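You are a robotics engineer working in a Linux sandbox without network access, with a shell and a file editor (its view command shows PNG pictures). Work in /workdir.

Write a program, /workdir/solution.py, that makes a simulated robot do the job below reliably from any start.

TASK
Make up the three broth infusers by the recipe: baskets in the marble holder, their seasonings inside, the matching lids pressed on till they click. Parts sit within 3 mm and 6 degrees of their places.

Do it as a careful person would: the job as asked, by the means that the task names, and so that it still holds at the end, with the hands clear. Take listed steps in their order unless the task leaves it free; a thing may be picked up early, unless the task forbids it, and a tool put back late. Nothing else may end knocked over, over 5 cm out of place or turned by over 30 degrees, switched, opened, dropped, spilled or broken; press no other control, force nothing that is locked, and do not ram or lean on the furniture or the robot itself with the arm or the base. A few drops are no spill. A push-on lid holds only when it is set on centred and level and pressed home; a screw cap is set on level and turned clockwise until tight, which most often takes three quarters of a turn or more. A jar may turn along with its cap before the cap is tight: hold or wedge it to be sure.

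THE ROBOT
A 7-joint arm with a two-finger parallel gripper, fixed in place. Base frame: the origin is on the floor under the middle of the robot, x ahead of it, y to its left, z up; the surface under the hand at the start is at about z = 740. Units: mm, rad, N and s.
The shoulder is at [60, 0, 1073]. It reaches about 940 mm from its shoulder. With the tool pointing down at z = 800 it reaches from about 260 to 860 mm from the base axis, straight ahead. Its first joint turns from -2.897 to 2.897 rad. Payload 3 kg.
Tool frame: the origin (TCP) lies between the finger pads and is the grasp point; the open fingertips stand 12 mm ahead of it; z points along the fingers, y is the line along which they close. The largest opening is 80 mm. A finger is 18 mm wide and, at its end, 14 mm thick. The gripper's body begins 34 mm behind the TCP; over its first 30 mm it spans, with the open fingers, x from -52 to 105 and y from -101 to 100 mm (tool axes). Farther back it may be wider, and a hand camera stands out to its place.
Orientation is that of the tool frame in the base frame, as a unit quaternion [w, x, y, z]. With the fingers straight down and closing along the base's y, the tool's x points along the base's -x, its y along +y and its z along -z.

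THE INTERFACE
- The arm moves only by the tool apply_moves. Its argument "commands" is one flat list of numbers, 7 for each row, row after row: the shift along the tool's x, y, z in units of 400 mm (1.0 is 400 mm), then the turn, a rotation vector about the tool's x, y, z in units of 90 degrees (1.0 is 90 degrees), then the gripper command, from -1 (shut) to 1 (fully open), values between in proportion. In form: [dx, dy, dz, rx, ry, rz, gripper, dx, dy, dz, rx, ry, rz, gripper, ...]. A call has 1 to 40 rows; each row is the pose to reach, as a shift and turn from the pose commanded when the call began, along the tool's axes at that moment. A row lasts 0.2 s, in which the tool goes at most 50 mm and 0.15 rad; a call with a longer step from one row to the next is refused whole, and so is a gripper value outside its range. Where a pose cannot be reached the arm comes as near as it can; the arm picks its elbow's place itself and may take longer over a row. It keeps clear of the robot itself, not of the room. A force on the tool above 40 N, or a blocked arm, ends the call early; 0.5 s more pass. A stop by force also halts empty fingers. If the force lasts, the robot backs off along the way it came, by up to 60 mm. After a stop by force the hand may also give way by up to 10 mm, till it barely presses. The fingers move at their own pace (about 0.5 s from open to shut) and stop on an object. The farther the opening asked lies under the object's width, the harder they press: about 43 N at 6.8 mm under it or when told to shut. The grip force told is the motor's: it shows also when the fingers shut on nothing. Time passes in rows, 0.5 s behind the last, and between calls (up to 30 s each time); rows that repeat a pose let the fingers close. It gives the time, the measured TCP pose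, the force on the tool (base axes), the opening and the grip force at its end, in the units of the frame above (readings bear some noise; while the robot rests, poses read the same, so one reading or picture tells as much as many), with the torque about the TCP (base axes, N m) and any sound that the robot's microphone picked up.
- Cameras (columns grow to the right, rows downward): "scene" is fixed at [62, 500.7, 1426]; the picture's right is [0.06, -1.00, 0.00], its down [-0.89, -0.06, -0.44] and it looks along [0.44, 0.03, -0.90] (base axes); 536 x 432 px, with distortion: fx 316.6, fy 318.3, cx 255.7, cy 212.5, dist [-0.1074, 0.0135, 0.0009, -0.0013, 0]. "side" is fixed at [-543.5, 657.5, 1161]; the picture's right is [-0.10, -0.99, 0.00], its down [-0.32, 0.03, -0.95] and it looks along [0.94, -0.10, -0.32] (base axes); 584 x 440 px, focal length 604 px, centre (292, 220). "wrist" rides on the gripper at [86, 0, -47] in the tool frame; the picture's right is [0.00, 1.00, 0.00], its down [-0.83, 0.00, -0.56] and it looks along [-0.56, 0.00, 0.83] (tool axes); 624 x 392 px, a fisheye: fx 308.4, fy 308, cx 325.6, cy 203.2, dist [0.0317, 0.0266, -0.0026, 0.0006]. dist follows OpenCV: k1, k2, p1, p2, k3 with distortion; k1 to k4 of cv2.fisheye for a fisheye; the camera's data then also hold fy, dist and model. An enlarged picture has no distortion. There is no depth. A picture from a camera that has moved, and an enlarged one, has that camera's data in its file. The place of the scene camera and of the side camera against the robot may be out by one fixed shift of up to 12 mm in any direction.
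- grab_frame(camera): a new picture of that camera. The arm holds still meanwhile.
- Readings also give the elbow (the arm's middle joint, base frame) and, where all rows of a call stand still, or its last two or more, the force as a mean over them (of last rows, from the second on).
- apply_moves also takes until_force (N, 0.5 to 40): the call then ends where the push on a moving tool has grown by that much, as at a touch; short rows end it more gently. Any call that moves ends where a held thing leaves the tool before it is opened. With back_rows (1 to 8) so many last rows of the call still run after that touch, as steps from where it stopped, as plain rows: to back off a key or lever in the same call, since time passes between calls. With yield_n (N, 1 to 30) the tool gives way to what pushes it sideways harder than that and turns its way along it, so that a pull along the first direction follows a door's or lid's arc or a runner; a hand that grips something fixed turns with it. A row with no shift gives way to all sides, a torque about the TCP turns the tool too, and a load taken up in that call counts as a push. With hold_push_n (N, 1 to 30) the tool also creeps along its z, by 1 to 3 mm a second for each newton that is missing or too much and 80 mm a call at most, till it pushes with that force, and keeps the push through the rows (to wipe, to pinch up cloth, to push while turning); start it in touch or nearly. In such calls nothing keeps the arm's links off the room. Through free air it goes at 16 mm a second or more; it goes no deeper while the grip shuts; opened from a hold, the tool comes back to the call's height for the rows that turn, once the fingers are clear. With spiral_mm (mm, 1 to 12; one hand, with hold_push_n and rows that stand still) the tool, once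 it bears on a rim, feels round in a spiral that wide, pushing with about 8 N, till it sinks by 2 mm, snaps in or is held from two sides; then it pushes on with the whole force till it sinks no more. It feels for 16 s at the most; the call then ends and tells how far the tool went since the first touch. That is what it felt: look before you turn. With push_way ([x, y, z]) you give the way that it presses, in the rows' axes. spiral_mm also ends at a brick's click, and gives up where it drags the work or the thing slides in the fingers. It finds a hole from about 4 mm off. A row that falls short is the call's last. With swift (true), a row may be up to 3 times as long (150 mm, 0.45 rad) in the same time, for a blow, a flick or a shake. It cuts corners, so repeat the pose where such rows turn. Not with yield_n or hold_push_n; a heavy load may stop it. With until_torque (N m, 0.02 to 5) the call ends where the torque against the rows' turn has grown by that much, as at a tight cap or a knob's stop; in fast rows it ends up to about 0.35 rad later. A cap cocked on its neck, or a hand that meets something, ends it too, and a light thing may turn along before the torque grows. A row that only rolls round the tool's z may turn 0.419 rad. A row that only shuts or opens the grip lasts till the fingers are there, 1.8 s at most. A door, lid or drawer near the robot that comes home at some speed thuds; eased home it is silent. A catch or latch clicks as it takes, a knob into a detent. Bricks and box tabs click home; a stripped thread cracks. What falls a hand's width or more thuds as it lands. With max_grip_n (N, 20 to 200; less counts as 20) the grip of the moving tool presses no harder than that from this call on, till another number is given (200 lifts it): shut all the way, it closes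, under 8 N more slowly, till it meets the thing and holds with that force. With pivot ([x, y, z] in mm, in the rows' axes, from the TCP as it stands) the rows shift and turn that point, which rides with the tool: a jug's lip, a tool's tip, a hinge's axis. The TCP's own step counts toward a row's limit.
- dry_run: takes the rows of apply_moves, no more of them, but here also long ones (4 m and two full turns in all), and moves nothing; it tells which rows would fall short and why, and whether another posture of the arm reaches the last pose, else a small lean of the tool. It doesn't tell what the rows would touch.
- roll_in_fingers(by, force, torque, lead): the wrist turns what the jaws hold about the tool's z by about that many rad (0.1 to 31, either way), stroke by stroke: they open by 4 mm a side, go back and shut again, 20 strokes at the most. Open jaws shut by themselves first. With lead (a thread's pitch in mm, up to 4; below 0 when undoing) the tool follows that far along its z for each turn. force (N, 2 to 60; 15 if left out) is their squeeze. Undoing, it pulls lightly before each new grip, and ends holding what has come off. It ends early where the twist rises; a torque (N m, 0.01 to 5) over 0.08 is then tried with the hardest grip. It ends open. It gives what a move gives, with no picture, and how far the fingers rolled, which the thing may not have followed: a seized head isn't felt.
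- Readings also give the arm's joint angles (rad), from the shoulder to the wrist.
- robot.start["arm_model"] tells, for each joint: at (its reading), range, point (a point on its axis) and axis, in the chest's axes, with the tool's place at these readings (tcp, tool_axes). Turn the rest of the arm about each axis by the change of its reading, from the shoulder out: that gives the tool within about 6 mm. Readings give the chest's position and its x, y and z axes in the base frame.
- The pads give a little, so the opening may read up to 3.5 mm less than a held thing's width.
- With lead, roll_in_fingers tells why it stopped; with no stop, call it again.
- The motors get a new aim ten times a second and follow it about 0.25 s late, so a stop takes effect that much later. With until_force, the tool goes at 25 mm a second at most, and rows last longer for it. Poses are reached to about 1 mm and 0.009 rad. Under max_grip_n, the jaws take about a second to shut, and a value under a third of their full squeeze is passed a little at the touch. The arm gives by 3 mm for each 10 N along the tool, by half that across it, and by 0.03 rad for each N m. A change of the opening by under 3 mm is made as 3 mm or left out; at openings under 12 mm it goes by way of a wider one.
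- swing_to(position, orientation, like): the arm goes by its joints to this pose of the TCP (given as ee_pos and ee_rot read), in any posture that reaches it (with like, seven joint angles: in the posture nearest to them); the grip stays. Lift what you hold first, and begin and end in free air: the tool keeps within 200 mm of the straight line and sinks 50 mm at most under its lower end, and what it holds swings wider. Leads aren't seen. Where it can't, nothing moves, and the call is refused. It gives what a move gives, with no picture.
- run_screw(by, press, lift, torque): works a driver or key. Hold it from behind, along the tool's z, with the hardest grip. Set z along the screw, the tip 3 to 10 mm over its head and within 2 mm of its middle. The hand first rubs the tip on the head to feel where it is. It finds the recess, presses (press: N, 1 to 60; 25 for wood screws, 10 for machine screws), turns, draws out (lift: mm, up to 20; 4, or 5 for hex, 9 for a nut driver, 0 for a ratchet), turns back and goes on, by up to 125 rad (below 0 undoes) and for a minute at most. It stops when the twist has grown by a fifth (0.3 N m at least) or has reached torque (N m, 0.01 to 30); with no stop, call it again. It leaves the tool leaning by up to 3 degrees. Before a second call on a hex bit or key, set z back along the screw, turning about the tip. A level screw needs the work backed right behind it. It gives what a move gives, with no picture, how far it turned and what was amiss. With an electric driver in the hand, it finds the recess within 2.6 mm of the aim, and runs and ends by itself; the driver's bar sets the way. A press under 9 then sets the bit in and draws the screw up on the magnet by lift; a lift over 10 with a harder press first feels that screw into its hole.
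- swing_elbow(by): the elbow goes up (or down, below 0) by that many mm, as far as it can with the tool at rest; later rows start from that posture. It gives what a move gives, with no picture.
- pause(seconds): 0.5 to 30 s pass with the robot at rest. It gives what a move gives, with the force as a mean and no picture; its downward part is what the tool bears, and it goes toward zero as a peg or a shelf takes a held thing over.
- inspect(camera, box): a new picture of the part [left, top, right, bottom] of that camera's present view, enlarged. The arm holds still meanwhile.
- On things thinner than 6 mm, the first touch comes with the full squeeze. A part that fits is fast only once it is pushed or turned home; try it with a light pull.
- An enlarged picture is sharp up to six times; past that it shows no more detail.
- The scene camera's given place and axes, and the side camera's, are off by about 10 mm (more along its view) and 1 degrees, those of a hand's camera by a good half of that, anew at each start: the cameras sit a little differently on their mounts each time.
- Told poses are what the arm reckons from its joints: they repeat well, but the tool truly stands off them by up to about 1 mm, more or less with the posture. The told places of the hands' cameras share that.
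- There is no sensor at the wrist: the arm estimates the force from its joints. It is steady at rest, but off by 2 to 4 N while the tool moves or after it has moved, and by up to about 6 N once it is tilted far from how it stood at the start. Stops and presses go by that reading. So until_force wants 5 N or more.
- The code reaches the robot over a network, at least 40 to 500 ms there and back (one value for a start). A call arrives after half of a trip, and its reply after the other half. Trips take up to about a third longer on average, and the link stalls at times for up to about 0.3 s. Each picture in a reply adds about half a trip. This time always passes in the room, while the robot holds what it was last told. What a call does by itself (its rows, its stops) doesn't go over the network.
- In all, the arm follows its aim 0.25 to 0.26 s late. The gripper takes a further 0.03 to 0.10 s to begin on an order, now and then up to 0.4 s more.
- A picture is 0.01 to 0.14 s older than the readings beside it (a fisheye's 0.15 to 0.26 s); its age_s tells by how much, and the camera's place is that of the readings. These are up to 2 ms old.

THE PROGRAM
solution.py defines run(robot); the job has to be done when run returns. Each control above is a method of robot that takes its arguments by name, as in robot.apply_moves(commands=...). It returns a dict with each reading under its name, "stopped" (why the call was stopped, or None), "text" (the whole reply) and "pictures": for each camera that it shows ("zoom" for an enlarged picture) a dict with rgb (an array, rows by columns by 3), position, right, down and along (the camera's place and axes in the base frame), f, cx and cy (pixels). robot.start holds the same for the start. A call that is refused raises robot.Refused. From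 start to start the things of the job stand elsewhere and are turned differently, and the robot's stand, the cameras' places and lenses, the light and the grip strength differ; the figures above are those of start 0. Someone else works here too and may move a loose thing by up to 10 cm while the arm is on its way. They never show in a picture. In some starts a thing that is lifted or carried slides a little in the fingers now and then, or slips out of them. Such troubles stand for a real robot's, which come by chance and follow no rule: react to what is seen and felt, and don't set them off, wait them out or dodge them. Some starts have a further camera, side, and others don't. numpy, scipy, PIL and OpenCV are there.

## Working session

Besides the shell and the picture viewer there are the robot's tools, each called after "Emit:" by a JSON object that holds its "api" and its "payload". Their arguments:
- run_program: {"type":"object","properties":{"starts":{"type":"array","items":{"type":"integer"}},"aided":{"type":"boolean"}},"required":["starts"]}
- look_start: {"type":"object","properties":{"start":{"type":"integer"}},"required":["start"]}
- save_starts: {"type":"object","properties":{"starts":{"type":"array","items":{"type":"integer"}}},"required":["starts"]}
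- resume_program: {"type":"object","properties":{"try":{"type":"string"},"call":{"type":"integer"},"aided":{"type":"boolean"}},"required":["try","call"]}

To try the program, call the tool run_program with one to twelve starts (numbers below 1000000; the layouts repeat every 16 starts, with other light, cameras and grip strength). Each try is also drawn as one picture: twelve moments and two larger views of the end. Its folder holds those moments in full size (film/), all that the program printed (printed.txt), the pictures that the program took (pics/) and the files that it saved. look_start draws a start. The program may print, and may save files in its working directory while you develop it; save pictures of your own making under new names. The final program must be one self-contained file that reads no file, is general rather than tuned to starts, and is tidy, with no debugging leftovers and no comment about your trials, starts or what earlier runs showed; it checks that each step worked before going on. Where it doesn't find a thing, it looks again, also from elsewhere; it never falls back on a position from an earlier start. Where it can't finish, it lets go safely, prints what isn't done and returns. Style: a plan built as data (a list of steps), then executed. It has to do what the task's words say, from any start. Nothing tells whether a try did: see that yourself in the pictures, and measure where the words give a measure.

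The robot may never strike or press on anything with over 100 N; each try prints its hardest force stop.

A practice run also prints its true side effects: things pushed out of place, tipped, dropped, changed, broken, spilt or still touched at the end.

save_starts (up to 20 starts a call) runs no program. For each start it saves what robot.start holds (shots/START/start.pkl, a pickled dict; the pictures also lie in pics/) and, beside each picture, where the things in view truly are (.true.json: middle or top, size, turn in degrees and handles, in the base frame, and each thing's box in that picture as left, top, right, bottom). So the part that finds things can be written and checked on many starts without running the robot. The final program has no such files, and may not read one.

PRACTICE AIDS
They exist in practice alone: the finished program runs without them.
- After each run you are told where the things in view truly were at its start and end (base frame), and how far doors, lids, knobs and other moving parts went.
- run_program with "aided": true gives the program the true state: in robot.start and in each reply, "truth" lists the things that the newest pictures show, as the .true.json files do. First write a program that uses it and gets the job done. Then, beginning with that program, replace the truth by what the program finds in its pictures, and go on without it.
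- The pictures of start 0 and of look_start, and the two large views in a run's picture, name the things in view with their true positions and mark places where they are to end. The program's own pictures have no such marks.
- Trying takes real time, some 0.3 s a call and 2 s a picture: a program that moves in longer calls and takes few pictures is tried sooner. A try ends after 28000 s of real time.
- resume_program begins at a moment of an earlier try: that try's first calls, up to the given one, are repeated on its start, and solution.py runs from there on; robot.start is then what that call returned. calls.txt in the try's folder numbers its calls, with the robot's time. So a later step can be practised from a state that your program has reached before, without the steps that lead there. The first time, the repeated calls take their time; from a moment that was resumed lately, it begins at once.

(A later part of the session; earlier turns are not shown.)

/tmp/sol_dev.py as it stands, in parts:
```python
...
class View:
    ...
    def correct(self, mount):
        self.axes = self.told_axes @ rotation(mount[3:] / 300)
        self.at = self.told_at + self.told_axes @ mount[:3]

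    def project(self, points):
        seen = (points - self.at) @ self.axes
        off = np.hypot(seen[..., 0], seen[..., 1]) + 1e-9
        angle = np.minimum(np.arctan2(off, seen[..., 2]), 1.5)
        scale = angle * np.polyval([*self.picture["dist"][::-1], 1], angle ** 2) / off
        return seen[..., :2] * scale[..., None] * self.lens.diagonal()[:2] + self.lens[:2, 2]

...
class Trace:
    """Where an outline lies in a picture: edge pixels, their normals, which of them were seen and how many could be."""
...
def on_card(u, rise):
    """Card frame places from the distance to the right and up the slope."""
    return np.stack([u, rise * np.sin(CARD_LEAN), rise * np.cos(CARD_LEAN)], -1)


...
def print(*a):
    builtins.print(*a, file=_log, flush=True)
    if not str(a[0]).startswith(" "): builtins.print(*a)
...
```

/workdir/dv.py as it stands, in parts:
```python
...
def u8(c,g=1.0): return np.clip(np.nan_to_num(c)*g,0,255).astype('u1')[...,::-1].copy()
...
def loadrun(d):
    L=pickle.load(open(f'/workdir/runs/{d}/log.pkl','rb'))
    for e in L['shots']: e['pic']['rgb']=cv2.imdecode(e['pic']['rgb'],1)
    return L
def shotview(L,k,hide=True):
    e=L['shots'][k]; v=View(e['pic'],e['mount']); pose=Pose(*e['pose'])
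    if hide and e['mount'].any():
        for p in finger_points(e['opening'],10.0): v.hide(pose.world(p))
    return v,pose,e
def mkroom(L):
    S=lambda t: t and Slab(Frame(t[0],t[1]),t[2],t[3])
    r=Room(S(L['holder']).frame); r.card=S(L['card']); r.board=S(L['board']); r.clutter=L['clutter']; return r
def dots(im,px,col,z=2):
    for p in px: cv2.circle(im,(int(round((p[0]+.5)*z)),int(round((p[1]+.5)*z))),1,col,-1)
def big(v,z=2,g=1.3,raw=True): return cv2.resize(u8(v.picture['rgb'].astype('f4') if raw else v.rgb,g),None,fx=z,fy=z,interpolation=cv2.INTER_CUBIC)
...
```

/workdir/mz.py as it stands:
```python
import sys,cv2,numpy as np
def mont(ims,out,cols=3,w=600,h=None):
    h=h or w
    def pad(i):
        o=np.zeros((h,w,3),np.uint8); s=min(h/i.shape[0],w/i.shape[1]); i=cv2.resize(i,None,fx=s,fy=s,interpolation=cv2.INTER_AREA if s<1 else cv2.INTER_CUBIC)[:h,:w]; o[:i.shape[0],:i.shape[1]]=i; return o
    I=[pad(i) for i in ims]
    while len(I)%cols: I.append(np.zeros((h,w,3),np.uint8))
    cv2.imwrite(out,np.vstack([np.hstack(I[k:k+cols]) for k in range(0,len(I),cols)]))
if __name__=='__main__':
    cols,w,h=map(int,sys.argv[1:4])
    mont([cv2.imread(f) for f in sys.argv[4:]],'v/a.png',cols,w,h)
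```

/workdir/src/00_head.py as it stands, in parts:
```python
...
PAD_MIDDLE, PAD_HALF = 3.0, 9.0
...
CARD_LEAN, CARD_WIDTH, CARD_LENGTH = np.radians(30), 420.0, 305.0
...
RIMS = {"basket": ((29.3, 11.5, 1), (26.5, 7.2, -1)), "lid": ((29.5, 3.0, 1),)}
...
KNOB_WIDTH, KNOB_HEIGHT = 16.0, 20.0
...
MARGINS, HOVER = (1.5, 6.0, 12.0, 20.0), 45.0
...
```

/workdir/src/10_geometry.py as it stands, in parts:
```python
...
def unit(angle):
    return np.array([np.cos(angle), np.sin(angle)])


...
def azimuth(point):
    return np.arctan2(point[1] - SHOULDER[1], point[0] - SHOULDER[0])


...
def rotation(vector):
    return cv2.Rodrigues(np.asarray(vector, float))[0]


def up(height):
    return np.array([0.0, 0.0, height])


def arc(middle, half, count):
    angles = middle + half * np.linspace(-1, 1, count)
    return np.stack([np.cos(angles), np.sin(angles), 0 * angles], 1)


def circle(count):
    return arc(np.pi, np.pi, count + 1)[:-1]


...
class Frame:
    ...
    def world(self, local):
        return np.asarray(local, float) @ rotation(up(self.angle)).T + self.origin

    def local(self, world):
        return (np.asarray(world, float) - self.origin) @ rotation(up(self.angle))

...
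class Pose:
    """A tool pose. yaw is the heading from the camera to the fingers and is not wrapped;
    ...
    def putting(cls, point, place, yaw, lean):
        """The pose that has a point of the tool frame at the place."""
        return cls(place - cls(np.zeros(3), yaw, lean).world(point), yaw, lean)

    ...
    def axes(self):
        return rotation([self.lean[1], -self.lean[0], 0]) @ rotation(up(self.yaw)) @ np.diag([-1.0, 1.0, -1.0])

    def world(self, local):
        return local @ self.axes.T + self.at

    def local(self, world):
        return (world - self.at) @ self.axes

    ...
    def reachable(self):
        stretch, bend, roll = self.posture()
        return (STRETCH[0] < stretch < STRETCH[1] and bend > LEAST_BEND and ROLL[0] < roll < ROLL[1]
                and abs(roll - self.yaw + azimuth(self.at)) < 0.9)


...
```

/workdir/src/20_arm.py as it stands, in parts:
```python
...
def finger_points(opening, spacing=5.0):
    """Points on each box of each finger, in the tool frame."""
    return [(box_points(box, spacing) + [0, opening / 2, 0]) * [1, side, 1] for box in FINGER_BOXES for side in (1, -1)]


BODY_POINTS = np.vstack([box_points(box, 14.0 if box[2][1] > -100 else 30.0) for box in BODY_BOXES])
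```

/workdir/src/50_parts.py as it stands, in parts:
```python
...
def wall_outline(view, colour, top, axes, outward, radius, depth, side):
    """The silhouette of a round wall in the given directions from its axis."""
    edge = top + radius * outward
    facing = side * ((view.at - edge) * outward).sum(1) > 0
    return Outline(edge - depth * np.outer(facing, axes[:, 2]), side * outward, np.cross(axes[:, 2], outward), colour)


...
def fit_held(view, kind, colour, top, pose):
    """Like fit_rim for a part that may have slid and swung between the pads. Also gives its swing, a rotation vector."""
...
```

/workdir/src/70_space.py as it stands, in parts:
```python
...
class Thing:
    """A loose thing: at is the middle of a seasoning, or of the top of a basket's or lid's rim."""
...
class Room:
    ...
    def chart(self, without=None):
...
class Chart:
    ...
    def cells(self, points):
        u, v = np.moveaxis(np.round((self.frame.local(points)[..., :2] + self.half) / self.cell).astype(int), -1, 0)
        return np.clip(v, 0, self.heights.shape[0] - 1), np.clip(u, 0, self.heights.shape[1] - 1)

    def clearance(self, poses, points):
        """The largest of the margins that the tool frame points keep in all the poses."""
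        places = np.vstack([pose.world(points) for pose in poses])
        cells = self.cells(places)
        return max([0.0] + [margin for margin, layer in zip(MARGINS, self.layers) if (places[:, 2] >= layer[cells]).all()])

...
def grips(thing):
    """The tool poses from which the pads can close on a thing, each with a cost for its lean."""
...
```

Emit:
{"api": "run_program", "payload": {"starts": [0,1,2]}}

```text
start 0: the program ran to its end; ended at 634 s after 365 calls; force stops 0; side effects: none; picture: runs/016_start0/film.png
truly, at the start (base frame, mm): yellow infuser basket middle [595.0, 444.0, 767.0], turned -42.0 degrees; bouillon cube middle [227.0, 835.0, 759.0], turned -78.0 degrees; ginger chunk middle [205.0, 753.0, 760.0], turned -65.0 degrees; lime chunk middle [184.0, 671.0, 761.0], turned -52.0 degrees; spring onion chunk middle [72.0, 744.0, 760.0], turned -39.0 degrees; red infuser basket middle [674.0, 530.0, 767.0], turned -40.0 degrees; bouillon cube middle [257.0, 784.0, 759.0], turned -76.0 degrees; small peeled clove middle [123.0, 774.0, 760.0], turned -63.0 degrees; lemongrass chunk middle [132.0, 641.0, 759.0], turned -50.0 degrees; red cherry pepper middle [236.0, 701.0, 760.0], turned -37.0 degrees; green infuser basket middle [412.0, 410.0, 767.0], turned -74.0 degrees; bouillon cube middle [288.0, 732.0, 759.0], turned -74.0 degrees; carrot chunk middle [154.0, 723.0, 759.0], turned -61.0 degrees; mushroom cap middle [102.0, 692.0, 760.0], turned -48.0 degrees; small shallot middle [175.0, 805.0, 760.0], turned -85.0 degrees; yellow infuser lid middle [761.0, 466.0, 755.0], turned -21.0 degrees
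truly, at the end (base frame, mm): yellow infuser basket middle [370.0, 656.0, 777.0], turned -42.0 degrees; bouillon cube middle [374.0, 649.0, 761.0], turned -141.0 degrees; ginger chunk middle [369.0, 670.0, 763.0], turned 157.0 degrees; lime chunk middle [358.0, 659.0, 763.0], turned -108.0 degrees; spring onion chunk middle [371.0, 646.0, 777.0], turned 37.0 degrees; red infuser basket middle [435.0, 591.0, 777.0], turned -41.0 degrees; bouillon cube middle [446.0, 591.0, 761.0], turned -53.0 degrees; small peeled clove middle [450.0, 581.0, 775.0], turned -129.0 degrees; lemongrass chunk middle [431.0, 606.0, 764.0], turned 165.0 degrees; red cherry pepper middle [418.0, 586.0, 761.0], turned 138.0 degrees; green infuser basket middle [501.0, 527.0, 777.0], turned -74.0 degrees; bouillon cube middle [510.0, 532.0, 761.0], turned -62.0 degrees; carrot chunk middle [499.0, 541.0, 774.0], turned -61.0 degrees; mushroom cap middle [488.0, 528.0, 762.0], turned -49.0 degrees; small shallot middle [510.0, 514.0, 762.0], turned 171.0 degrees; yellow infuser lid middle [763.0, 469.0, 755.0], turned -18.0 degrees
Could not add the chilli of the red infuser: stopped in row 3: the held thing left the tool; the commanded pose is now the measured one.
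Could not press the lid of the red infuser: stopped in row 6: the held thing left the tool; the commanded pose is now the measured one.
Could not press the lid of the yellow infuser: the lid is not to be seen in the fingers.
Could not press the lid of the yellow infuser: the lid is not to be seen in the fingers.
Could not press the lid of the yellow infuser: the lid is not to be seen in the fingers.
Could not press the lid of the yellow infuser: the lid is not to be seen in the fingers.
Could not press the lid of the yellow infuser: the lid is not to be seen in the fingers.
Not done: press the lid of the yellow infuser.

start 1: the program ran to its end; ended at 197 s after 99 calls; force stops 0; side effects: none; picture: runs/016_start1/film.png
truly, at the start (base frame, mm): yellow infuser basket middle [722.0, -82.0, 767.0], turned -88.0 degrees; bouillon cube middle [769.0, 485.0, 759.0], turned -104.0 degrees; ginger chunk middle [713.0, 422.0, 760.0], turned -91.0 degrees; lime chunk middle [657.0, 358.0, 761.0], turned -78.0 degrees; spring onion chunk middle [589.0, 474.0, 760.0], turned -65.0 degrees; red infuser basket middle [896.0, -90.0, 767.0], turned -75.0 degrees; bouillon cube middle [772.0, 425.0, 759.0], turned -102.0 degrees; small peeled clove middle [649.0, 478.0, 760.0], turned -89.0 degrees; lemongrass chunk middle [597.0, 354.0, 759.0], turned -76.0 degrees; red cherry pepper middle [716.0, 362.0, 760.0], turned -63.0 degrees; green infuser basket middle [545.0, -81.0, 767.0], turned -114.0 degrees; bouillon cube middle [776.0, 365.0, 759.0], turned -100.0 degrees; carrot chunk middle [653.0, 418.0, 759.0], turned -87.0 degrees; mushroom cap middle [593.0, 414.0, 760.0], turned -74.0 degrees; small shallot middle [709.0, 481.0, 760.0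], turned -111.0 degrees; yellow infuser lid middle [838.0, -185.0, 755.0], turned -111.0 degrees
truly, at the end (base frame, mm): yellow infuser basket middle [727.0, 202.0, 777.0], turned -87.0 degrees; bouillon cube middle [769.0, 485.0, 759.0], turned -104.0 degrees; ginger chunk middle [713.0, 422.0, 760.0], turned -91.0 degrees; lime chunk middle [657.0, 358.0, 761.0], turned -78.0 degrees; spring onion chunk middle [589.0, 474.0, 760.0], turned -65.0 degrees; red infuser basket middle [726.0, 111.0, 777.0], turned -106.0 degrees; bouillon cube middle [737.0, 103.0, 761.0], turned -99.0 degrees; small peeled clove middle [649.0, 478.0, 760.0], turned -89.0 degrees; lemongrass chunk middle [597.0, 354.0, 759.0], turned -76.0 degrees; red cherry pepper middle [716.0, 362.0, 760.0], turned -63.0 degrees; green infuser basket middle [727.0, 18.0, 777.0], turned -114.0 degrees; bouillon cube middle [740.0, 26.0, 761.0], turned 80.0 degrees; carrot chunk middle [653.0, 418.0, 759.0], turned -87.0 degrees; mushroom cap middle [593.0, 414.0, 760.0], turned -74.0 degrees; small shallot middle [709.0, 481.0, 760.0], turned -111.0 degrees; yellow infuser lid middle [838.0, -185.0, 755.0], turned -111.0 degrees
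Could not add the cube of the yellow infuser: no room to grip the cube.
Could not add the cube of the yellow infuser: no room to grip the cube.
Could not add the cube of the yellow infuser: no room to grip the cube.
Could not add the cube of the yellow infuser: no room to grip the cube.
Could not add the cube of the yellow infuser: no room to grip the cube.
Not done: add the cube of the yellow infuser.
Not done: add the spring onion of the yellow infuser.
Not done: add the lime of the yellow infuser.
Not done: add the ginger of the yellow infuser.
Not done: add the chilli of the red infuser.
Not done: add the lemongrass of the red infuser.
Not done: add the garlic of the red infuser.
Not done: add the shallot of the green infuser.
Not done: add the mushroom of the green infuser.
Not done: add the carrot of the green infuser.
Not done: press the lid of the green infuser.
Not done: press the lid of the red infuser.
Not done: press the lid of the yellow infuser.

start 2: the program ran to its end; ended at 87 s after 47 calls; force stops 0; side effects: none; picture: runs/016_start2/film.png
truly, at the start (base frame, mm): yellow infuser basket middle [723.0, -107.0, 767.0], turned -96.0 degrees; bouillon cube middle [765.0, 444.0, 759.0], turned -120.0 degrees; ginger chunk middle [694.0, 398.0, 760.0], turned -107.0 degrees; lime chunk middle [623.0, 351.0, 761.0], turned -94.0 degrees; spring onion chunk middle [589.0, 481.0, 760.0], turned -81.0 degrees; red infuser basket middle [917.0, -81.0, 767.0], turned -112.0 degrees; bouillon cube middle [752.0, 385.0, 759.0], turned -118.0 degrees; small peeled clove middle [647.0, 468.0, 760.0], turned -105.0 degrees; lemongrass chunk middle [564.0, 364.0, 759.0], turned -92.0 degrees; red cherry pepper middle [681.0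, 339.0, 760.0], turned -79.0 degrees; green infuser basket middle [528.0, -55.0, 767.0], turned -95.0 degrees; bouillon cube middle [740.0, 326.0, 759.0], turned -116.0 degrees; carrot chunk middle [635.0, 410.0, 759.0], turned -103.0 degrees; mushroom cap middle [576.0, 422.0, 760.0], turned -90.0 degrees; small shallot middle [706.0, 456.0, 760.0], turned -127.0 degrees; yellow infuser lid middle [888.0, -169.0, 755.0], turned -87.0 degrees
truly, at the end (base frame, mm): yellow infuser basket middle [723.0, -107.0, 767.0], turned -96.0 degrees; bouillon cube middle [765.0, 444.0, 759.0], turned -120.0 degrees; ginger chunk middle [694.0, 398.0, 760.0], turned -107.0 degrees; lime chunk middle [623.0, 351.0, 761.0], turned -94.0 degrees; spring onion chunk middle [589.0, 481.0, 760.0], turned -81.0 degrees; red infuser basket middle [917.0, -81.0, 767.0], turned -112.0 degrees; bouillon cube middle [752.0, 385.0, 759.0], turned -118.0 degrees; small peeled clove middle [647.0, 468.0, 760.0], turned -105.0 degrees; lemongrass chunk middle [564.0, 364.0, 759.0], turned -92.0 degrees; red cherry pepper middle [681.0, 339.0, 760.0], turned -79.0 degrees; green infuser basket middle [727.0, 18.0, 777.0], turned -95.0 degrees; bouillon cube middle [740.0, 326.0, 759.0], turned -116.0 degrees; carrot chunk middle [635.0, 410.0, 759.0], turned -103.0 degrees; mushroom cap middle [576.0, 422.0, 760.0], turned -90.0 degrees; small shallot middle [706.0, 456.0, 760.0], turned -127.0 degrees; yellow infuser lid middle [888.0, -169.0, 755.0], turned -87.0 degrees
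Could not seat the basket of the red infuser: no room to grip the basket.
Could not seat the basket of the red infuser: no room to grip the basket.
Could not seat the basket of the red infuser: no room to grip the basket.
Could not seat the basket of the red infuser: no room to grip the basket.
Could not seat the basket of the red infuser: no room to grip the basket.
Not done: seat the basket of the red infuser.
Not done: seat the basket of the yellow infuser.
Not done: add the cube of the green infuser.
Not done: add the cube of the red infuser.
Not done: add the cube of the yellow infuser.
Not done: add the spring onion of the yellow infuser.
Not done: add the lime of the yellow infuser.
Not done: add the ginger of the yellow infuser.
Not done: add the chilli of the red infuser.
Not done: add the lemongrass of the red infuser.
Not done: add the garlic of the red infuser.
Not done: add the shallot of the green infuser.
Not done: add the mushroom of the green infuser.
Not done: add the carrot of the green infuser.
Not done: press the lid of the green infuser.
Not done: press the lid of the red infuser.
Not done: press the lid of the yellow infuser.
```

```bash
cd /workdir && grep -h "changed\|held" runs/016_start0/log.txt | cut -c1-60 | tr '\n' ';' | cut -c1-1500; echo; sed -n '/press the lid of the green/,$p' runs/016_start0/log.txt | cut -c1-150 | grep -v "^  [0-9]* look" | sed 's/\[ *[-0-9. ]*\] *$//' | head -64
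```

```text
   held [-0.9 -0.3 -1.4] [ 0.1 -0.4 -0. ] 0.85;   held [0.4 0.5 0.4] [ 0. -0. -0.] 0.96;   held [0.5 0.2 0. ] [ 0.4 -1.6  0. ] 0.88;   changed 429;   changed 412;   changed 472;   changed 526;   changed 498;   changed 579;  149 t264 4 {} j16 [233.6 702.8 792. ] err [ -0.4   0.4 -20;Could not add the chilli of the red infuser: stopped in row ;  152 t269 12 {'until_force': 6.0} j16 [234.3 702.3 766.4] e;   changed 0;   changed 487;   changed 489;   changed 279;   changed 387;   changed 1177;   changed 602;   held [-0.1 -0.  -0.8] [-0.1  0.9  0. ] 0.71;  247 t435 8 {'until_force': 8.0} j0 [500.5 527.1 823.6] err;  262 t454 20 {} j0 [466.8 337.2 848.1] err [ 3.210e+01 -2.5;Could not press the lid of the red infuser: stopped in row 6;   held [-1.2 -0.  -0.9] [ 0.  -0.2  0. ] 0.57;   held [ 1.9  0.5 -4.8] [-0.5  1.7 -0. ] 0.33;  297 t510 10 {'until_force': 6.0} j0 [759.5 465.9 771.2] er;   held [ 3.4  1.4 -2.9] [-0.4  1.4  0. ] 0.3;  313 t540 10 {'until_force': 6.0} j0 [760.4 466.4 770.1] er;   held [ 1.   0.5 -3.1] [-0.6  2.3  0. ] 0.39;  329 t570 10 {'until_force': 6.0} j0 [760.8 466.6 769.3] er;   held [-0.2  0.1 -2.4] [-0.2  0.7 -0. ] 0.28;  345 t600 10 {'until_force': 6.0} j0 [761.2 467.8 773.1] er;   held [ 0.9  0.2 -3.6] [-0.3  1.  -0. ] 0.36;  361 t630 10 {'until_force': 6.0} j0 [760.4 468.5 771.6] er;

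  == press the lid of the green infuser cpu 39
  238 t422 8 {} j33 [528.2 376.7 808.9] err [ 0.   0.4 -0.3] y2.59 l0.00 o39.9 g0 [1. 0. 2.] 
  240 t423 2 {} j33 [529.  376.4 789.2] err [ 0.4 -0.   0. ] y2.60 l0.00 o32.7 g0 [ 3. -1.  1.] 
  241 t425 8 {'until_force': 8.0} j33 [528.5 376.6 764.3] err [-0.1  0.2  0.1] y2.60 l0.00 o32.7 g0 [ 1. -0.  3.] 
  242 t426 1 {'max_grip_n': 40.0} j0 [528.6 376.5 764.2] err [ 0.1 -0.1 -0.1] y2.60 l0.00 o16.8 g43 [ 1. -0.  3.] 
  243 t428 4 {} j0 [528.4 376.6 809.4] err [-0.2  0.2  0.2] y2.59 l0.00 o16.8 g43 [ 2. -1.  0.] 
  244 t431 13 {} j0 [499.3 525.4 846.7] err [-1.  -0.5 -0.5] y2.40 l0.00 o16.8 g43 [-0.  2. -1.] 
   held [-0.1 -0.  -0.8] [-0.1  0.9  0. ] 0.71
  246 t432 4 {} j0 [501.  525.6 835.3] err [ 0.6 -0.4  0.3] y2.40 l0.00 o16.8 g43 [ 2. -0. -0.] 
  247 t435 8 {'until_force': 8.0} j0 [500.5 527.1 823.6] err [0.1 1.1 3.6] y2.40 l0.00 o16.8 g43 [ 1. -0.  2.] [ 0.8  0.7  0.   1.6 -0.   0.8 -2.4] st
   lid dz [0.1 1.1 0.6] 2
  248 t436 2 {} j0 [500.6 527.3 823.4] err [0.1 0.2 2.8] y2.40 l0.00 o16.8 g44 [-0. -1.  6.] 
   lid dz [0.2 1.3 0.4] 7
  249 t437 2 {} j0 [500.6 527.3 823.2] err [0.1 0.2 5.6] y2.40 l0.00 o16.8 g43 [ 0. -2. 12.] 
   lid dz [0.2 1.3 0.2] 12
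  250 t438 2 {} j0 [500.6 526.9 822.2] err [ 0.1 -0.2  7.6] y2.40 l0.00 o16.8 g43 [-2. -4. 16.] [ 0.8  0.7  0.   1.6 -0.   0.8 -2.4] heard: snap
   lid dz [ 0.2  0.9 -0.8] 16
  251 t439 2 {} j0 [500.5 526.8 822.3] err [ 0.  -0.3  0.1] y2.40 l0.00 o16.8 g43 [1. 0. 4.] 
  252 t440 2 {} j29 [500.6 526.7 821.9] err [ 0.1 -0.1 -0.4] y2.39 l0.00 o28.8 g0 [3. 1. 3.] 
  253 t441 3 {} j29 [499.6 526.4 866.4] err [-1.  -0.3 -0.5] y2.39 l0.00 o28.8 g0 [-1. -1. -0.] 
  254 t443 6 {} j80 [436.6 517.5 880.9] err [ 0.4 -0.2  0.1] y2.33 l0.35 o80.1 g0 [ 0. -0. -2.] 
   lid [ 0.3  0.5 -1.6] 0.93
  == press the lid of the red infuser cpu 41
  256 t446 10 {} j33 [477.9 248.6 810.5] err [0.6 0.3 0.5] y2.74 l0.09 o32.7 g0 [ 3.  1. -1.] 
  258 t447 2 {} j33 [478.1 249.3 790.2] err [ 0.2 -0.3  0.2] y2.74 l0.11 o32.7 g0 [-0. -1.  2.] 
  259 t450 8 {'until_force': 8.0} j33 [478.3 249.7 765.2] err [0.4 0.1 0.2] y2.73 l0.09 o32.7 g0 [2. 1. 1.] 
  260 t450 1 {'max_grip_n': 40.0} j0 [478.3 249.7 765.1] err [ 0.   0.  -0.1] y2.73 l0.09 o16.5 g43 [2. 0. 1.] 
  261 t452 4 {} j0 [477.4 249.1 809.8] err [-0.5 -0.5 -0.2] y2.74 l0.10 o16.5 g43 [ 2. -1. -1.] 
  262 t454 20 {} j0 [466.8 337.2 848.1] err [ 3.210e+01 -2.538e+02  1.000e-01] y2.58 l0.10 o0.0 g34 [ 1. -2.  1.] 
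Could not press the lid of the red infuser: stopped in row 6: the held thing left the tool; the commanded pose is now the measured one.
  263 t455 2 {} j28 [466.6 337.1 848. ] err [-0.2 -0.1 -0.1] y2.58 l0.10 o27.9 g0 [ 1. -1.  1.] 
  264 t456 3 {} j28 [466.6 337.1 893. ] err [0. 0. 0.] y2.58 l0.10 o27.9 g0 [ 3. -0. -1.] 
  265 t457 1 {} j28 [466.5 337.2 892.8] err [-0.1  0.1 -0.2] y2.58 l0.10 o27.9 g0 [ 3. -0. -1.] 
  266 t459 8 {} j80 [ 418.9  331.4 1024.8] err [-0.1  0.6  0.2] y2.53 l0.55 o79.8 g0 [-1.  0. -1.] 
  268 t462 8 {} j33 [466.5 292.4 809.6] err [-0.3 -1.   0.4] y2.65 l0.00 o32.4 g0 [ 2. -1.  1.] 
  270 t464 2 {} j33 [467.7 293.4 789.2] err [0.3 0.1 0. ] y2.64 l0.01 o32.4 g0 [ 2. -1.  2.] 
  271 t466 8 {'until_force': 8.0} j33 [467.7 293.3 764.2] err [ 0.3 -0.   0. ] y2.65 l0.00 o32.4 g0 [ 1.  0. -1.] 
  272 t467 1 {'max_grip_n': 40.0} j0 [467.7 293.3 764.3] err [0.  0.  0.1] y2.65 l0.00 o16.8 g44 [ 0. -1. -0.] 
  273 t468 4 {} j0 [467.1 293.5 809.1] err [-0.3  0.2 -0.1] y2.65 l0.00 o16.8 g43 [ 1. -1. -2.] 
  274 t473 18 {} j0 [435.4 591.  845.7] err [ 1.   0.  -1.5] y2.27 l0.01 o16.8 g43 [ 1. -2. -0.] 
   held [-1.2 -0.  -0.9] [ 0.  -0.2  0. ] 0.57
  276 t474 4 {} j0 [436.2 591.  834.9] err [ 0.5 -0.1 -0.2] y2.26 l0.00 o16.8 g43 [-1. -1.  2.] 
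  277 t476 8 {'until_force': 8.0} j0 [435.6 592.  823.3] err [-0.1  0.9  3.2] y2.27 l0.01 o16.8 g43 [ 0. -1.  6.] 
   lid dz [-0.1  0.9  0.2] 4
  278 t477 2 {} j0 [435.8 592.3 823.2] err [0.1 1.2 6.1] y2.27 l0.01 o16.8 g43 [-1. -3. 10.] 
   lid dz [0.1 1.2 0.1] 8
  279 t478 2 {} j0 [435.9 592.5 823.1] err [0.2 1.4 9. ] y2.27 l0.01 o16.8 g44 [-0. -4. 16.] 
   lid dz [0.2 1.4 0. ] 13
  280 t479 2 {} j0 [436.  593.1 822.8] err [ 0.3  2.  11.7] y2.27 l0.01 o16.8 g43 [-2. -6. 21.] 
   lid dz [ 0.3  2.  -0.3] 18
  281 t480 2 {} j0 [435.9 592.4 822. ] err [ 0.2  1.3 13.9] y2.27 l0.01 o16.8 g43 [-2. -7. 24.] [ 0.8  0.8  0.2  1.6 -0.2  0.8 -2.1] heard: snap
   lid dz [ 0.2  1.3 -1.1] 22
  282 t482 4 {} j0 [435.7 591.  822.4] err [ 0.  -0.1  0.4] y2.27 l0.00 o16.8 g43 [3. 0. 1.] 
  283 t483 2 {} j29 [435.1 591.3 822.2] err [-0.6  0.3 -0.2] y2.27 l0.01 o28.8 g0 [ 1. -2.  1.] 
  284 t484 3 {} j29 [435.4 590.8 866.9] err [ 0.3 -0.5 -0.3] y2.27 l0.01 o28.8 g0 [ 2.  0. -1.] 
  285 t486 7 {} j80 [372.5 575.1 881.4] err [-0.2  0.3  0.6] y2.33 l0.35 o80.1 g0 [ 2. -1.  1.] 
   lid [ 0.3 -0.7 -0.8] 0.88
  == press the lid of the yellow infuser cpu 44
  287 t489 13 {} j33 [759.1 464.3 813.8] err [ 0.3 -1.7  1.8] y2.82 l0.50 o33.3 g0 [ 2.  2. -1.] 
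  289 t491 2 {} j33 [759.1 465.7 792.5] err [0.  0.  0.5] y2.81 l0.51 o33.3 g0 [ 2. -0.  0.] 
  290 t493 8 {'until_force': 8.0} j33 [759.  465.5 766.6] err [-0.1 -0.2 -0.4] y2.81 l0.50 o33.3 g0 [1. 1. 3.] 
  291 t494 1 {'max_grip_n': 40.0} j0 [758.9 465.4 766.8] err [-0.1 -0.1  0.2] y2.81 l0.50 o16.8 g43 [1. 1. 2.] 
  292 t495 4 {} j0 [758.9 466.3 811.7] err [-0.2  0.6 -0.3] y2.81 l0.50 o16.8 g43 [ 2. -0. -3.] 
  293 t501 24 {} j0 [368.1 655.2 846.9] err [-0.2  0.1 -3.1] y2.27 l0.50 o16.8 g43 [ 1.  0. -2.] 
```

```bash
cd /workdir && cat > t31.py <<'E'
from dv import *
import sys,re
run=sys.argv[1]; L=loadrun(run); ims=[]
lines=open(f'runs/{run}/log.txt').read().split('\n')
ks=[int(lines[i-1].split()[-1]) for i,l in enumerate(lines) if l.startswith('   held')]
for k in ks:
    v,pose,e=shotview(L,k)
    if 'lid' not in e['step']: continue
    col=e['step'].split()[-2]
    tilt=np.linalg.norm(pose.lean); floor=0
    top=pose.world(up(PAD_MIDDLE))-up(2.2+PAD_HALF*(np.cos(tilt)+np.sin(tilt)))
    t,s,share=fit_held(v,'lid',col,top,pose); print(k,col,(t-top).round(1),np.degrees(s).round(1),round(share,2))
    im=big(v,3,1.3); axes=rotation(s)
    near, far = arc(pose.yaw + np.pi, 1.8, 40) @ axes.T, arc(pose.yaw, 0.9, 14) @ axes.T
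    for o in [wall_outline(v,col,t,axes,near,*RIMS['lid'][0]),wall_outline(v,col,t+KNOB_HEIGHT*axes[:,2],axes,far,8,0.,1)]:
        dots(im,v.project(o.points),(255,0,0),3); tr=Trace.near(v,o,4); dots(im,tr.pixels[tr.seen],(255,255,255),3)
    c=(v.project(t)*3).astype(int); ims.append(im[max(c[1]-400,0):c[1]+260,c[0]-400:c[0]+400])
mont(ims[:int(sys.argv[2]) if len(sys.argv)>2 else 4],'v/a.png',2,640,528)
E
python t31.py 016_start0
```

```text
50 green [-0.1 -0.  -0.7] [-0.1  0.9  0. ] 0.71
55 red [-1.2 -0.1 -0.9] [ 0.  -0.2  0. ] 0.57
58 yellow [ 1.9  0.5 -4.8] [-0.5  1.7 -0. ] 0.33
61 yellow [ 3.4  1.5 -2.9] [-0.4  1.4  0. ] 0.3
64 yellow [ 1.1  0.5 -3.7] [-0.6  2.3  0. ] 0.45
67 yellow [-1.  -0.7  3.9] [ 1.4 -5.   0. ] 0.38
70 yellow [ 1.1  0.4 -3.9] [-0.4  1.7 -0. ] 0.4
```

View /workdir/v/a.png

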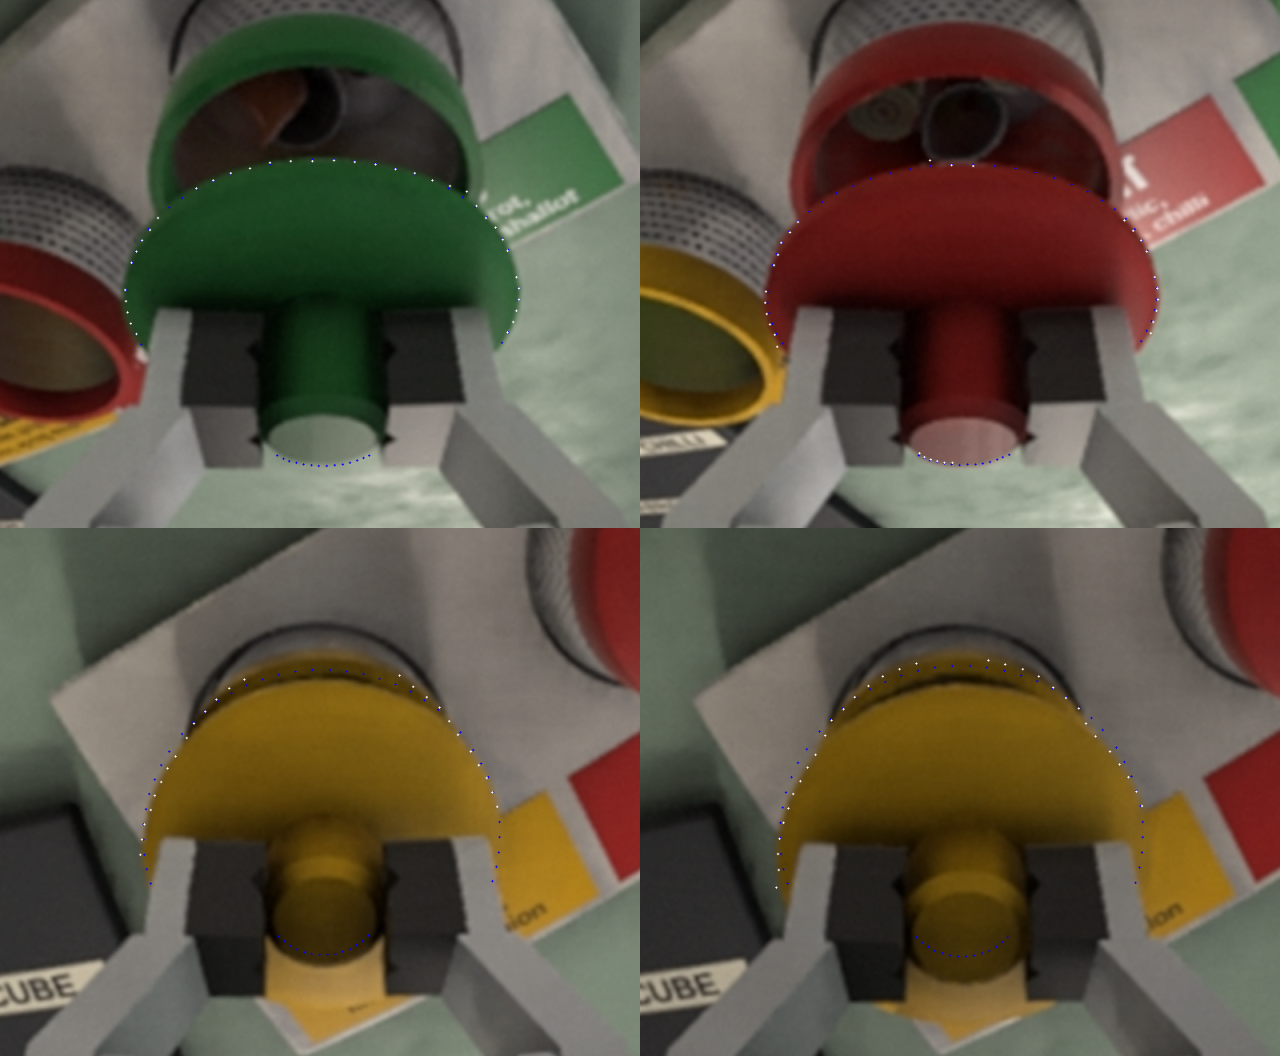

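```bash
cd /workdir && cat > t32.py <<'E'
from dv import *
import sys
ims=[]
for run,th in (('016_start1',Thing('cube','',np.array([769,485,759.5]),np.radians(-104))),('016_start2',Thing('basket','red',np.array([917,-81,795.])))):
    L=loadrun(run); room=mkroom(L); ch=room.chart()
    print(run,room.holder.frame,room.card.frame,room.board.frame, room.card.frame.local(th.at))
    n=0;out=[]
    for p,c in grips(th):
        if p.reachable():
            n+=1; out.append((ch.clearance([p],BODY_POINTS),ch.clearance([p],np.vstack(finger_points(th.width+17))),round(p.yaw-azimuth(p.at),2),round(float(p.lean@unit(p.yaw)),2)))
    print(n,sorted(out)[::-1][:6])
    im=cv2.applyColorMap(np.clip((ch.heights-740)*1.5,0,255).astype('u1'),cv2.COLORMAP_JET)
    r,c=ch.cells(th.at); cv2.circle(im,(int(c),int(r)),5,(255,255,255),1); ims.append(im[::-1].copy())
    ims.append(u8(L['shots'][10]['pic']['rgb'].astype('f4'),1.3))
mont(ims,'v/a.png',2,700,460)
E
python t32.py
```

```text
016_start1 Frame(origin=array([726.61, 110.4 , 770.06]), angle=np.float64(-1.56957384383135)) Frame(origin=array([884.07, -40.01, 740.06]), angle=np.float64(-1.4337293913967581)) Frame(origin=array([672.67, 418.89, 752.  ]), angle=np.float64(0.06656816654816047)) [-535.81  -42.25   19.44]
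24 [(0.0, 1.5, np.float64(3.27), -0.4), (0.0, 1.5, np.float64(3.27), -0.5), (0.0, 1.5, np.float64(3.12), -0.4), (0.0, 1.5, np.float64(3.12), -0.5), (0.0, 1.5, np.float64(3.05), -0.4), (0.0, 1.5, np.float64(3.05), -0.5)]
016_start2 Frame(origin=array([726.74, 110.03, 770.05]), angle=np.float64(-1.5736871135626092)) Frame(origin=array([850.26, -23.3 , 740.05]), angle=np.float64(-1.5933518558280058)) Frame(origin=array([656.24, 405.47, 752.  ]), angle=np.float64(1.3597029935186378)) [56.18 68.02 54.95]
29 [(0.0, 0.0, np.float64(3.37), -0.4), (0.0, 0.0, np.float64(3.24), -0.4), (0.0, 0.0, np.float64(3.24), -0.5), (0.0, 0.0, np.float64(3.1), -0.4), (0.0, 0.0, np.float64(3.1), -0.5), (0.0, 0.0, np.float64(2.97), -0.4)]
```

View /workdir/v/a.png

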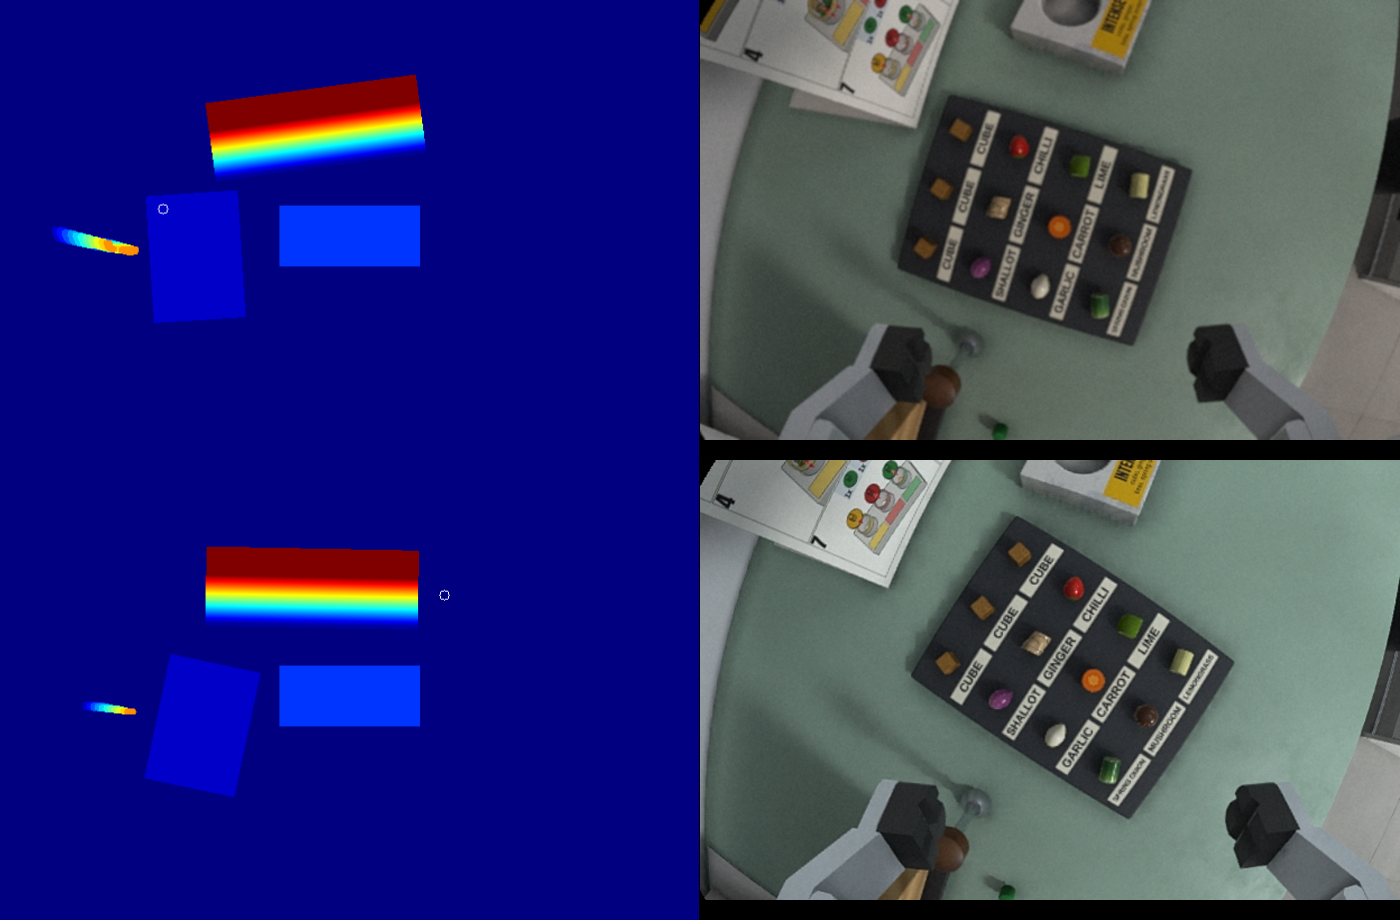

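```bash
cd /workdir && cat > t33.py <<'E'
from dv import *
ims=[]
L=loadrun('016_start2'); room=mkroom(L)
for k in (2,9):
    v,pose,e=shotview(L,k,False); v.correct(L['shots'][-1]['mount']); im=big(v,1,1.3)
    t=np.linspace(0,1,40)
    P=np.vstack([on_card(-CARD_WIDTH*t,0*t),on_card(0*t,CARD_LENGTH*t),on_card(-CARD_WIDTH+0*t,CARD_LENGTH*t),on_card(-CARD_WIDTH*t,CARD_LENGTH+0*t)])
    dots(im,v.project(room.card.frame.world(P)),(0,0,255),1); ims.append(im)
mont(ims,'v/a.png',2,624,392)
th=Thing('basket','red',np.array([917,-81,795.])); ch=room.chart()
for rel in np.arange(-1.8,3.6,.3):
    row=''
    for tilt in np.arange(-1.2,.91,.1):
        yaw=azimuth(th.at)+rel; p=Pose.putting(up(3),th.at-up(5.75),yaw,tilt*unit(yaw))
        row+= '.' if not p.reachable() else str(MARGINS.index(c)+1) if (c:=ch.clearance([p],BODY_POINTS)) else 'x'
    print(f'{rel:5.1f}',row)
E
python t33.py
```

```text
 -1.8 ......................
 -1.5 ......................
 -1.2 ......................
 -0.9 ....................xx
 -0.6 .................xxxx.
 -0.3 ................xxx.x.
  0.0 ................xx....
  0.3 ................xx1.1.
  0.6 .................2331.
  0.9 ....................1x
  1.2 ......................
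  1.5 ......................
  1.8 ......................
  2.1 ......................
  2.4 ....xxx...............
  2.7 ....xxxxx.............
  3.0 .......xx.............
  3.3 .......xx.............
  3.6 ......................
```

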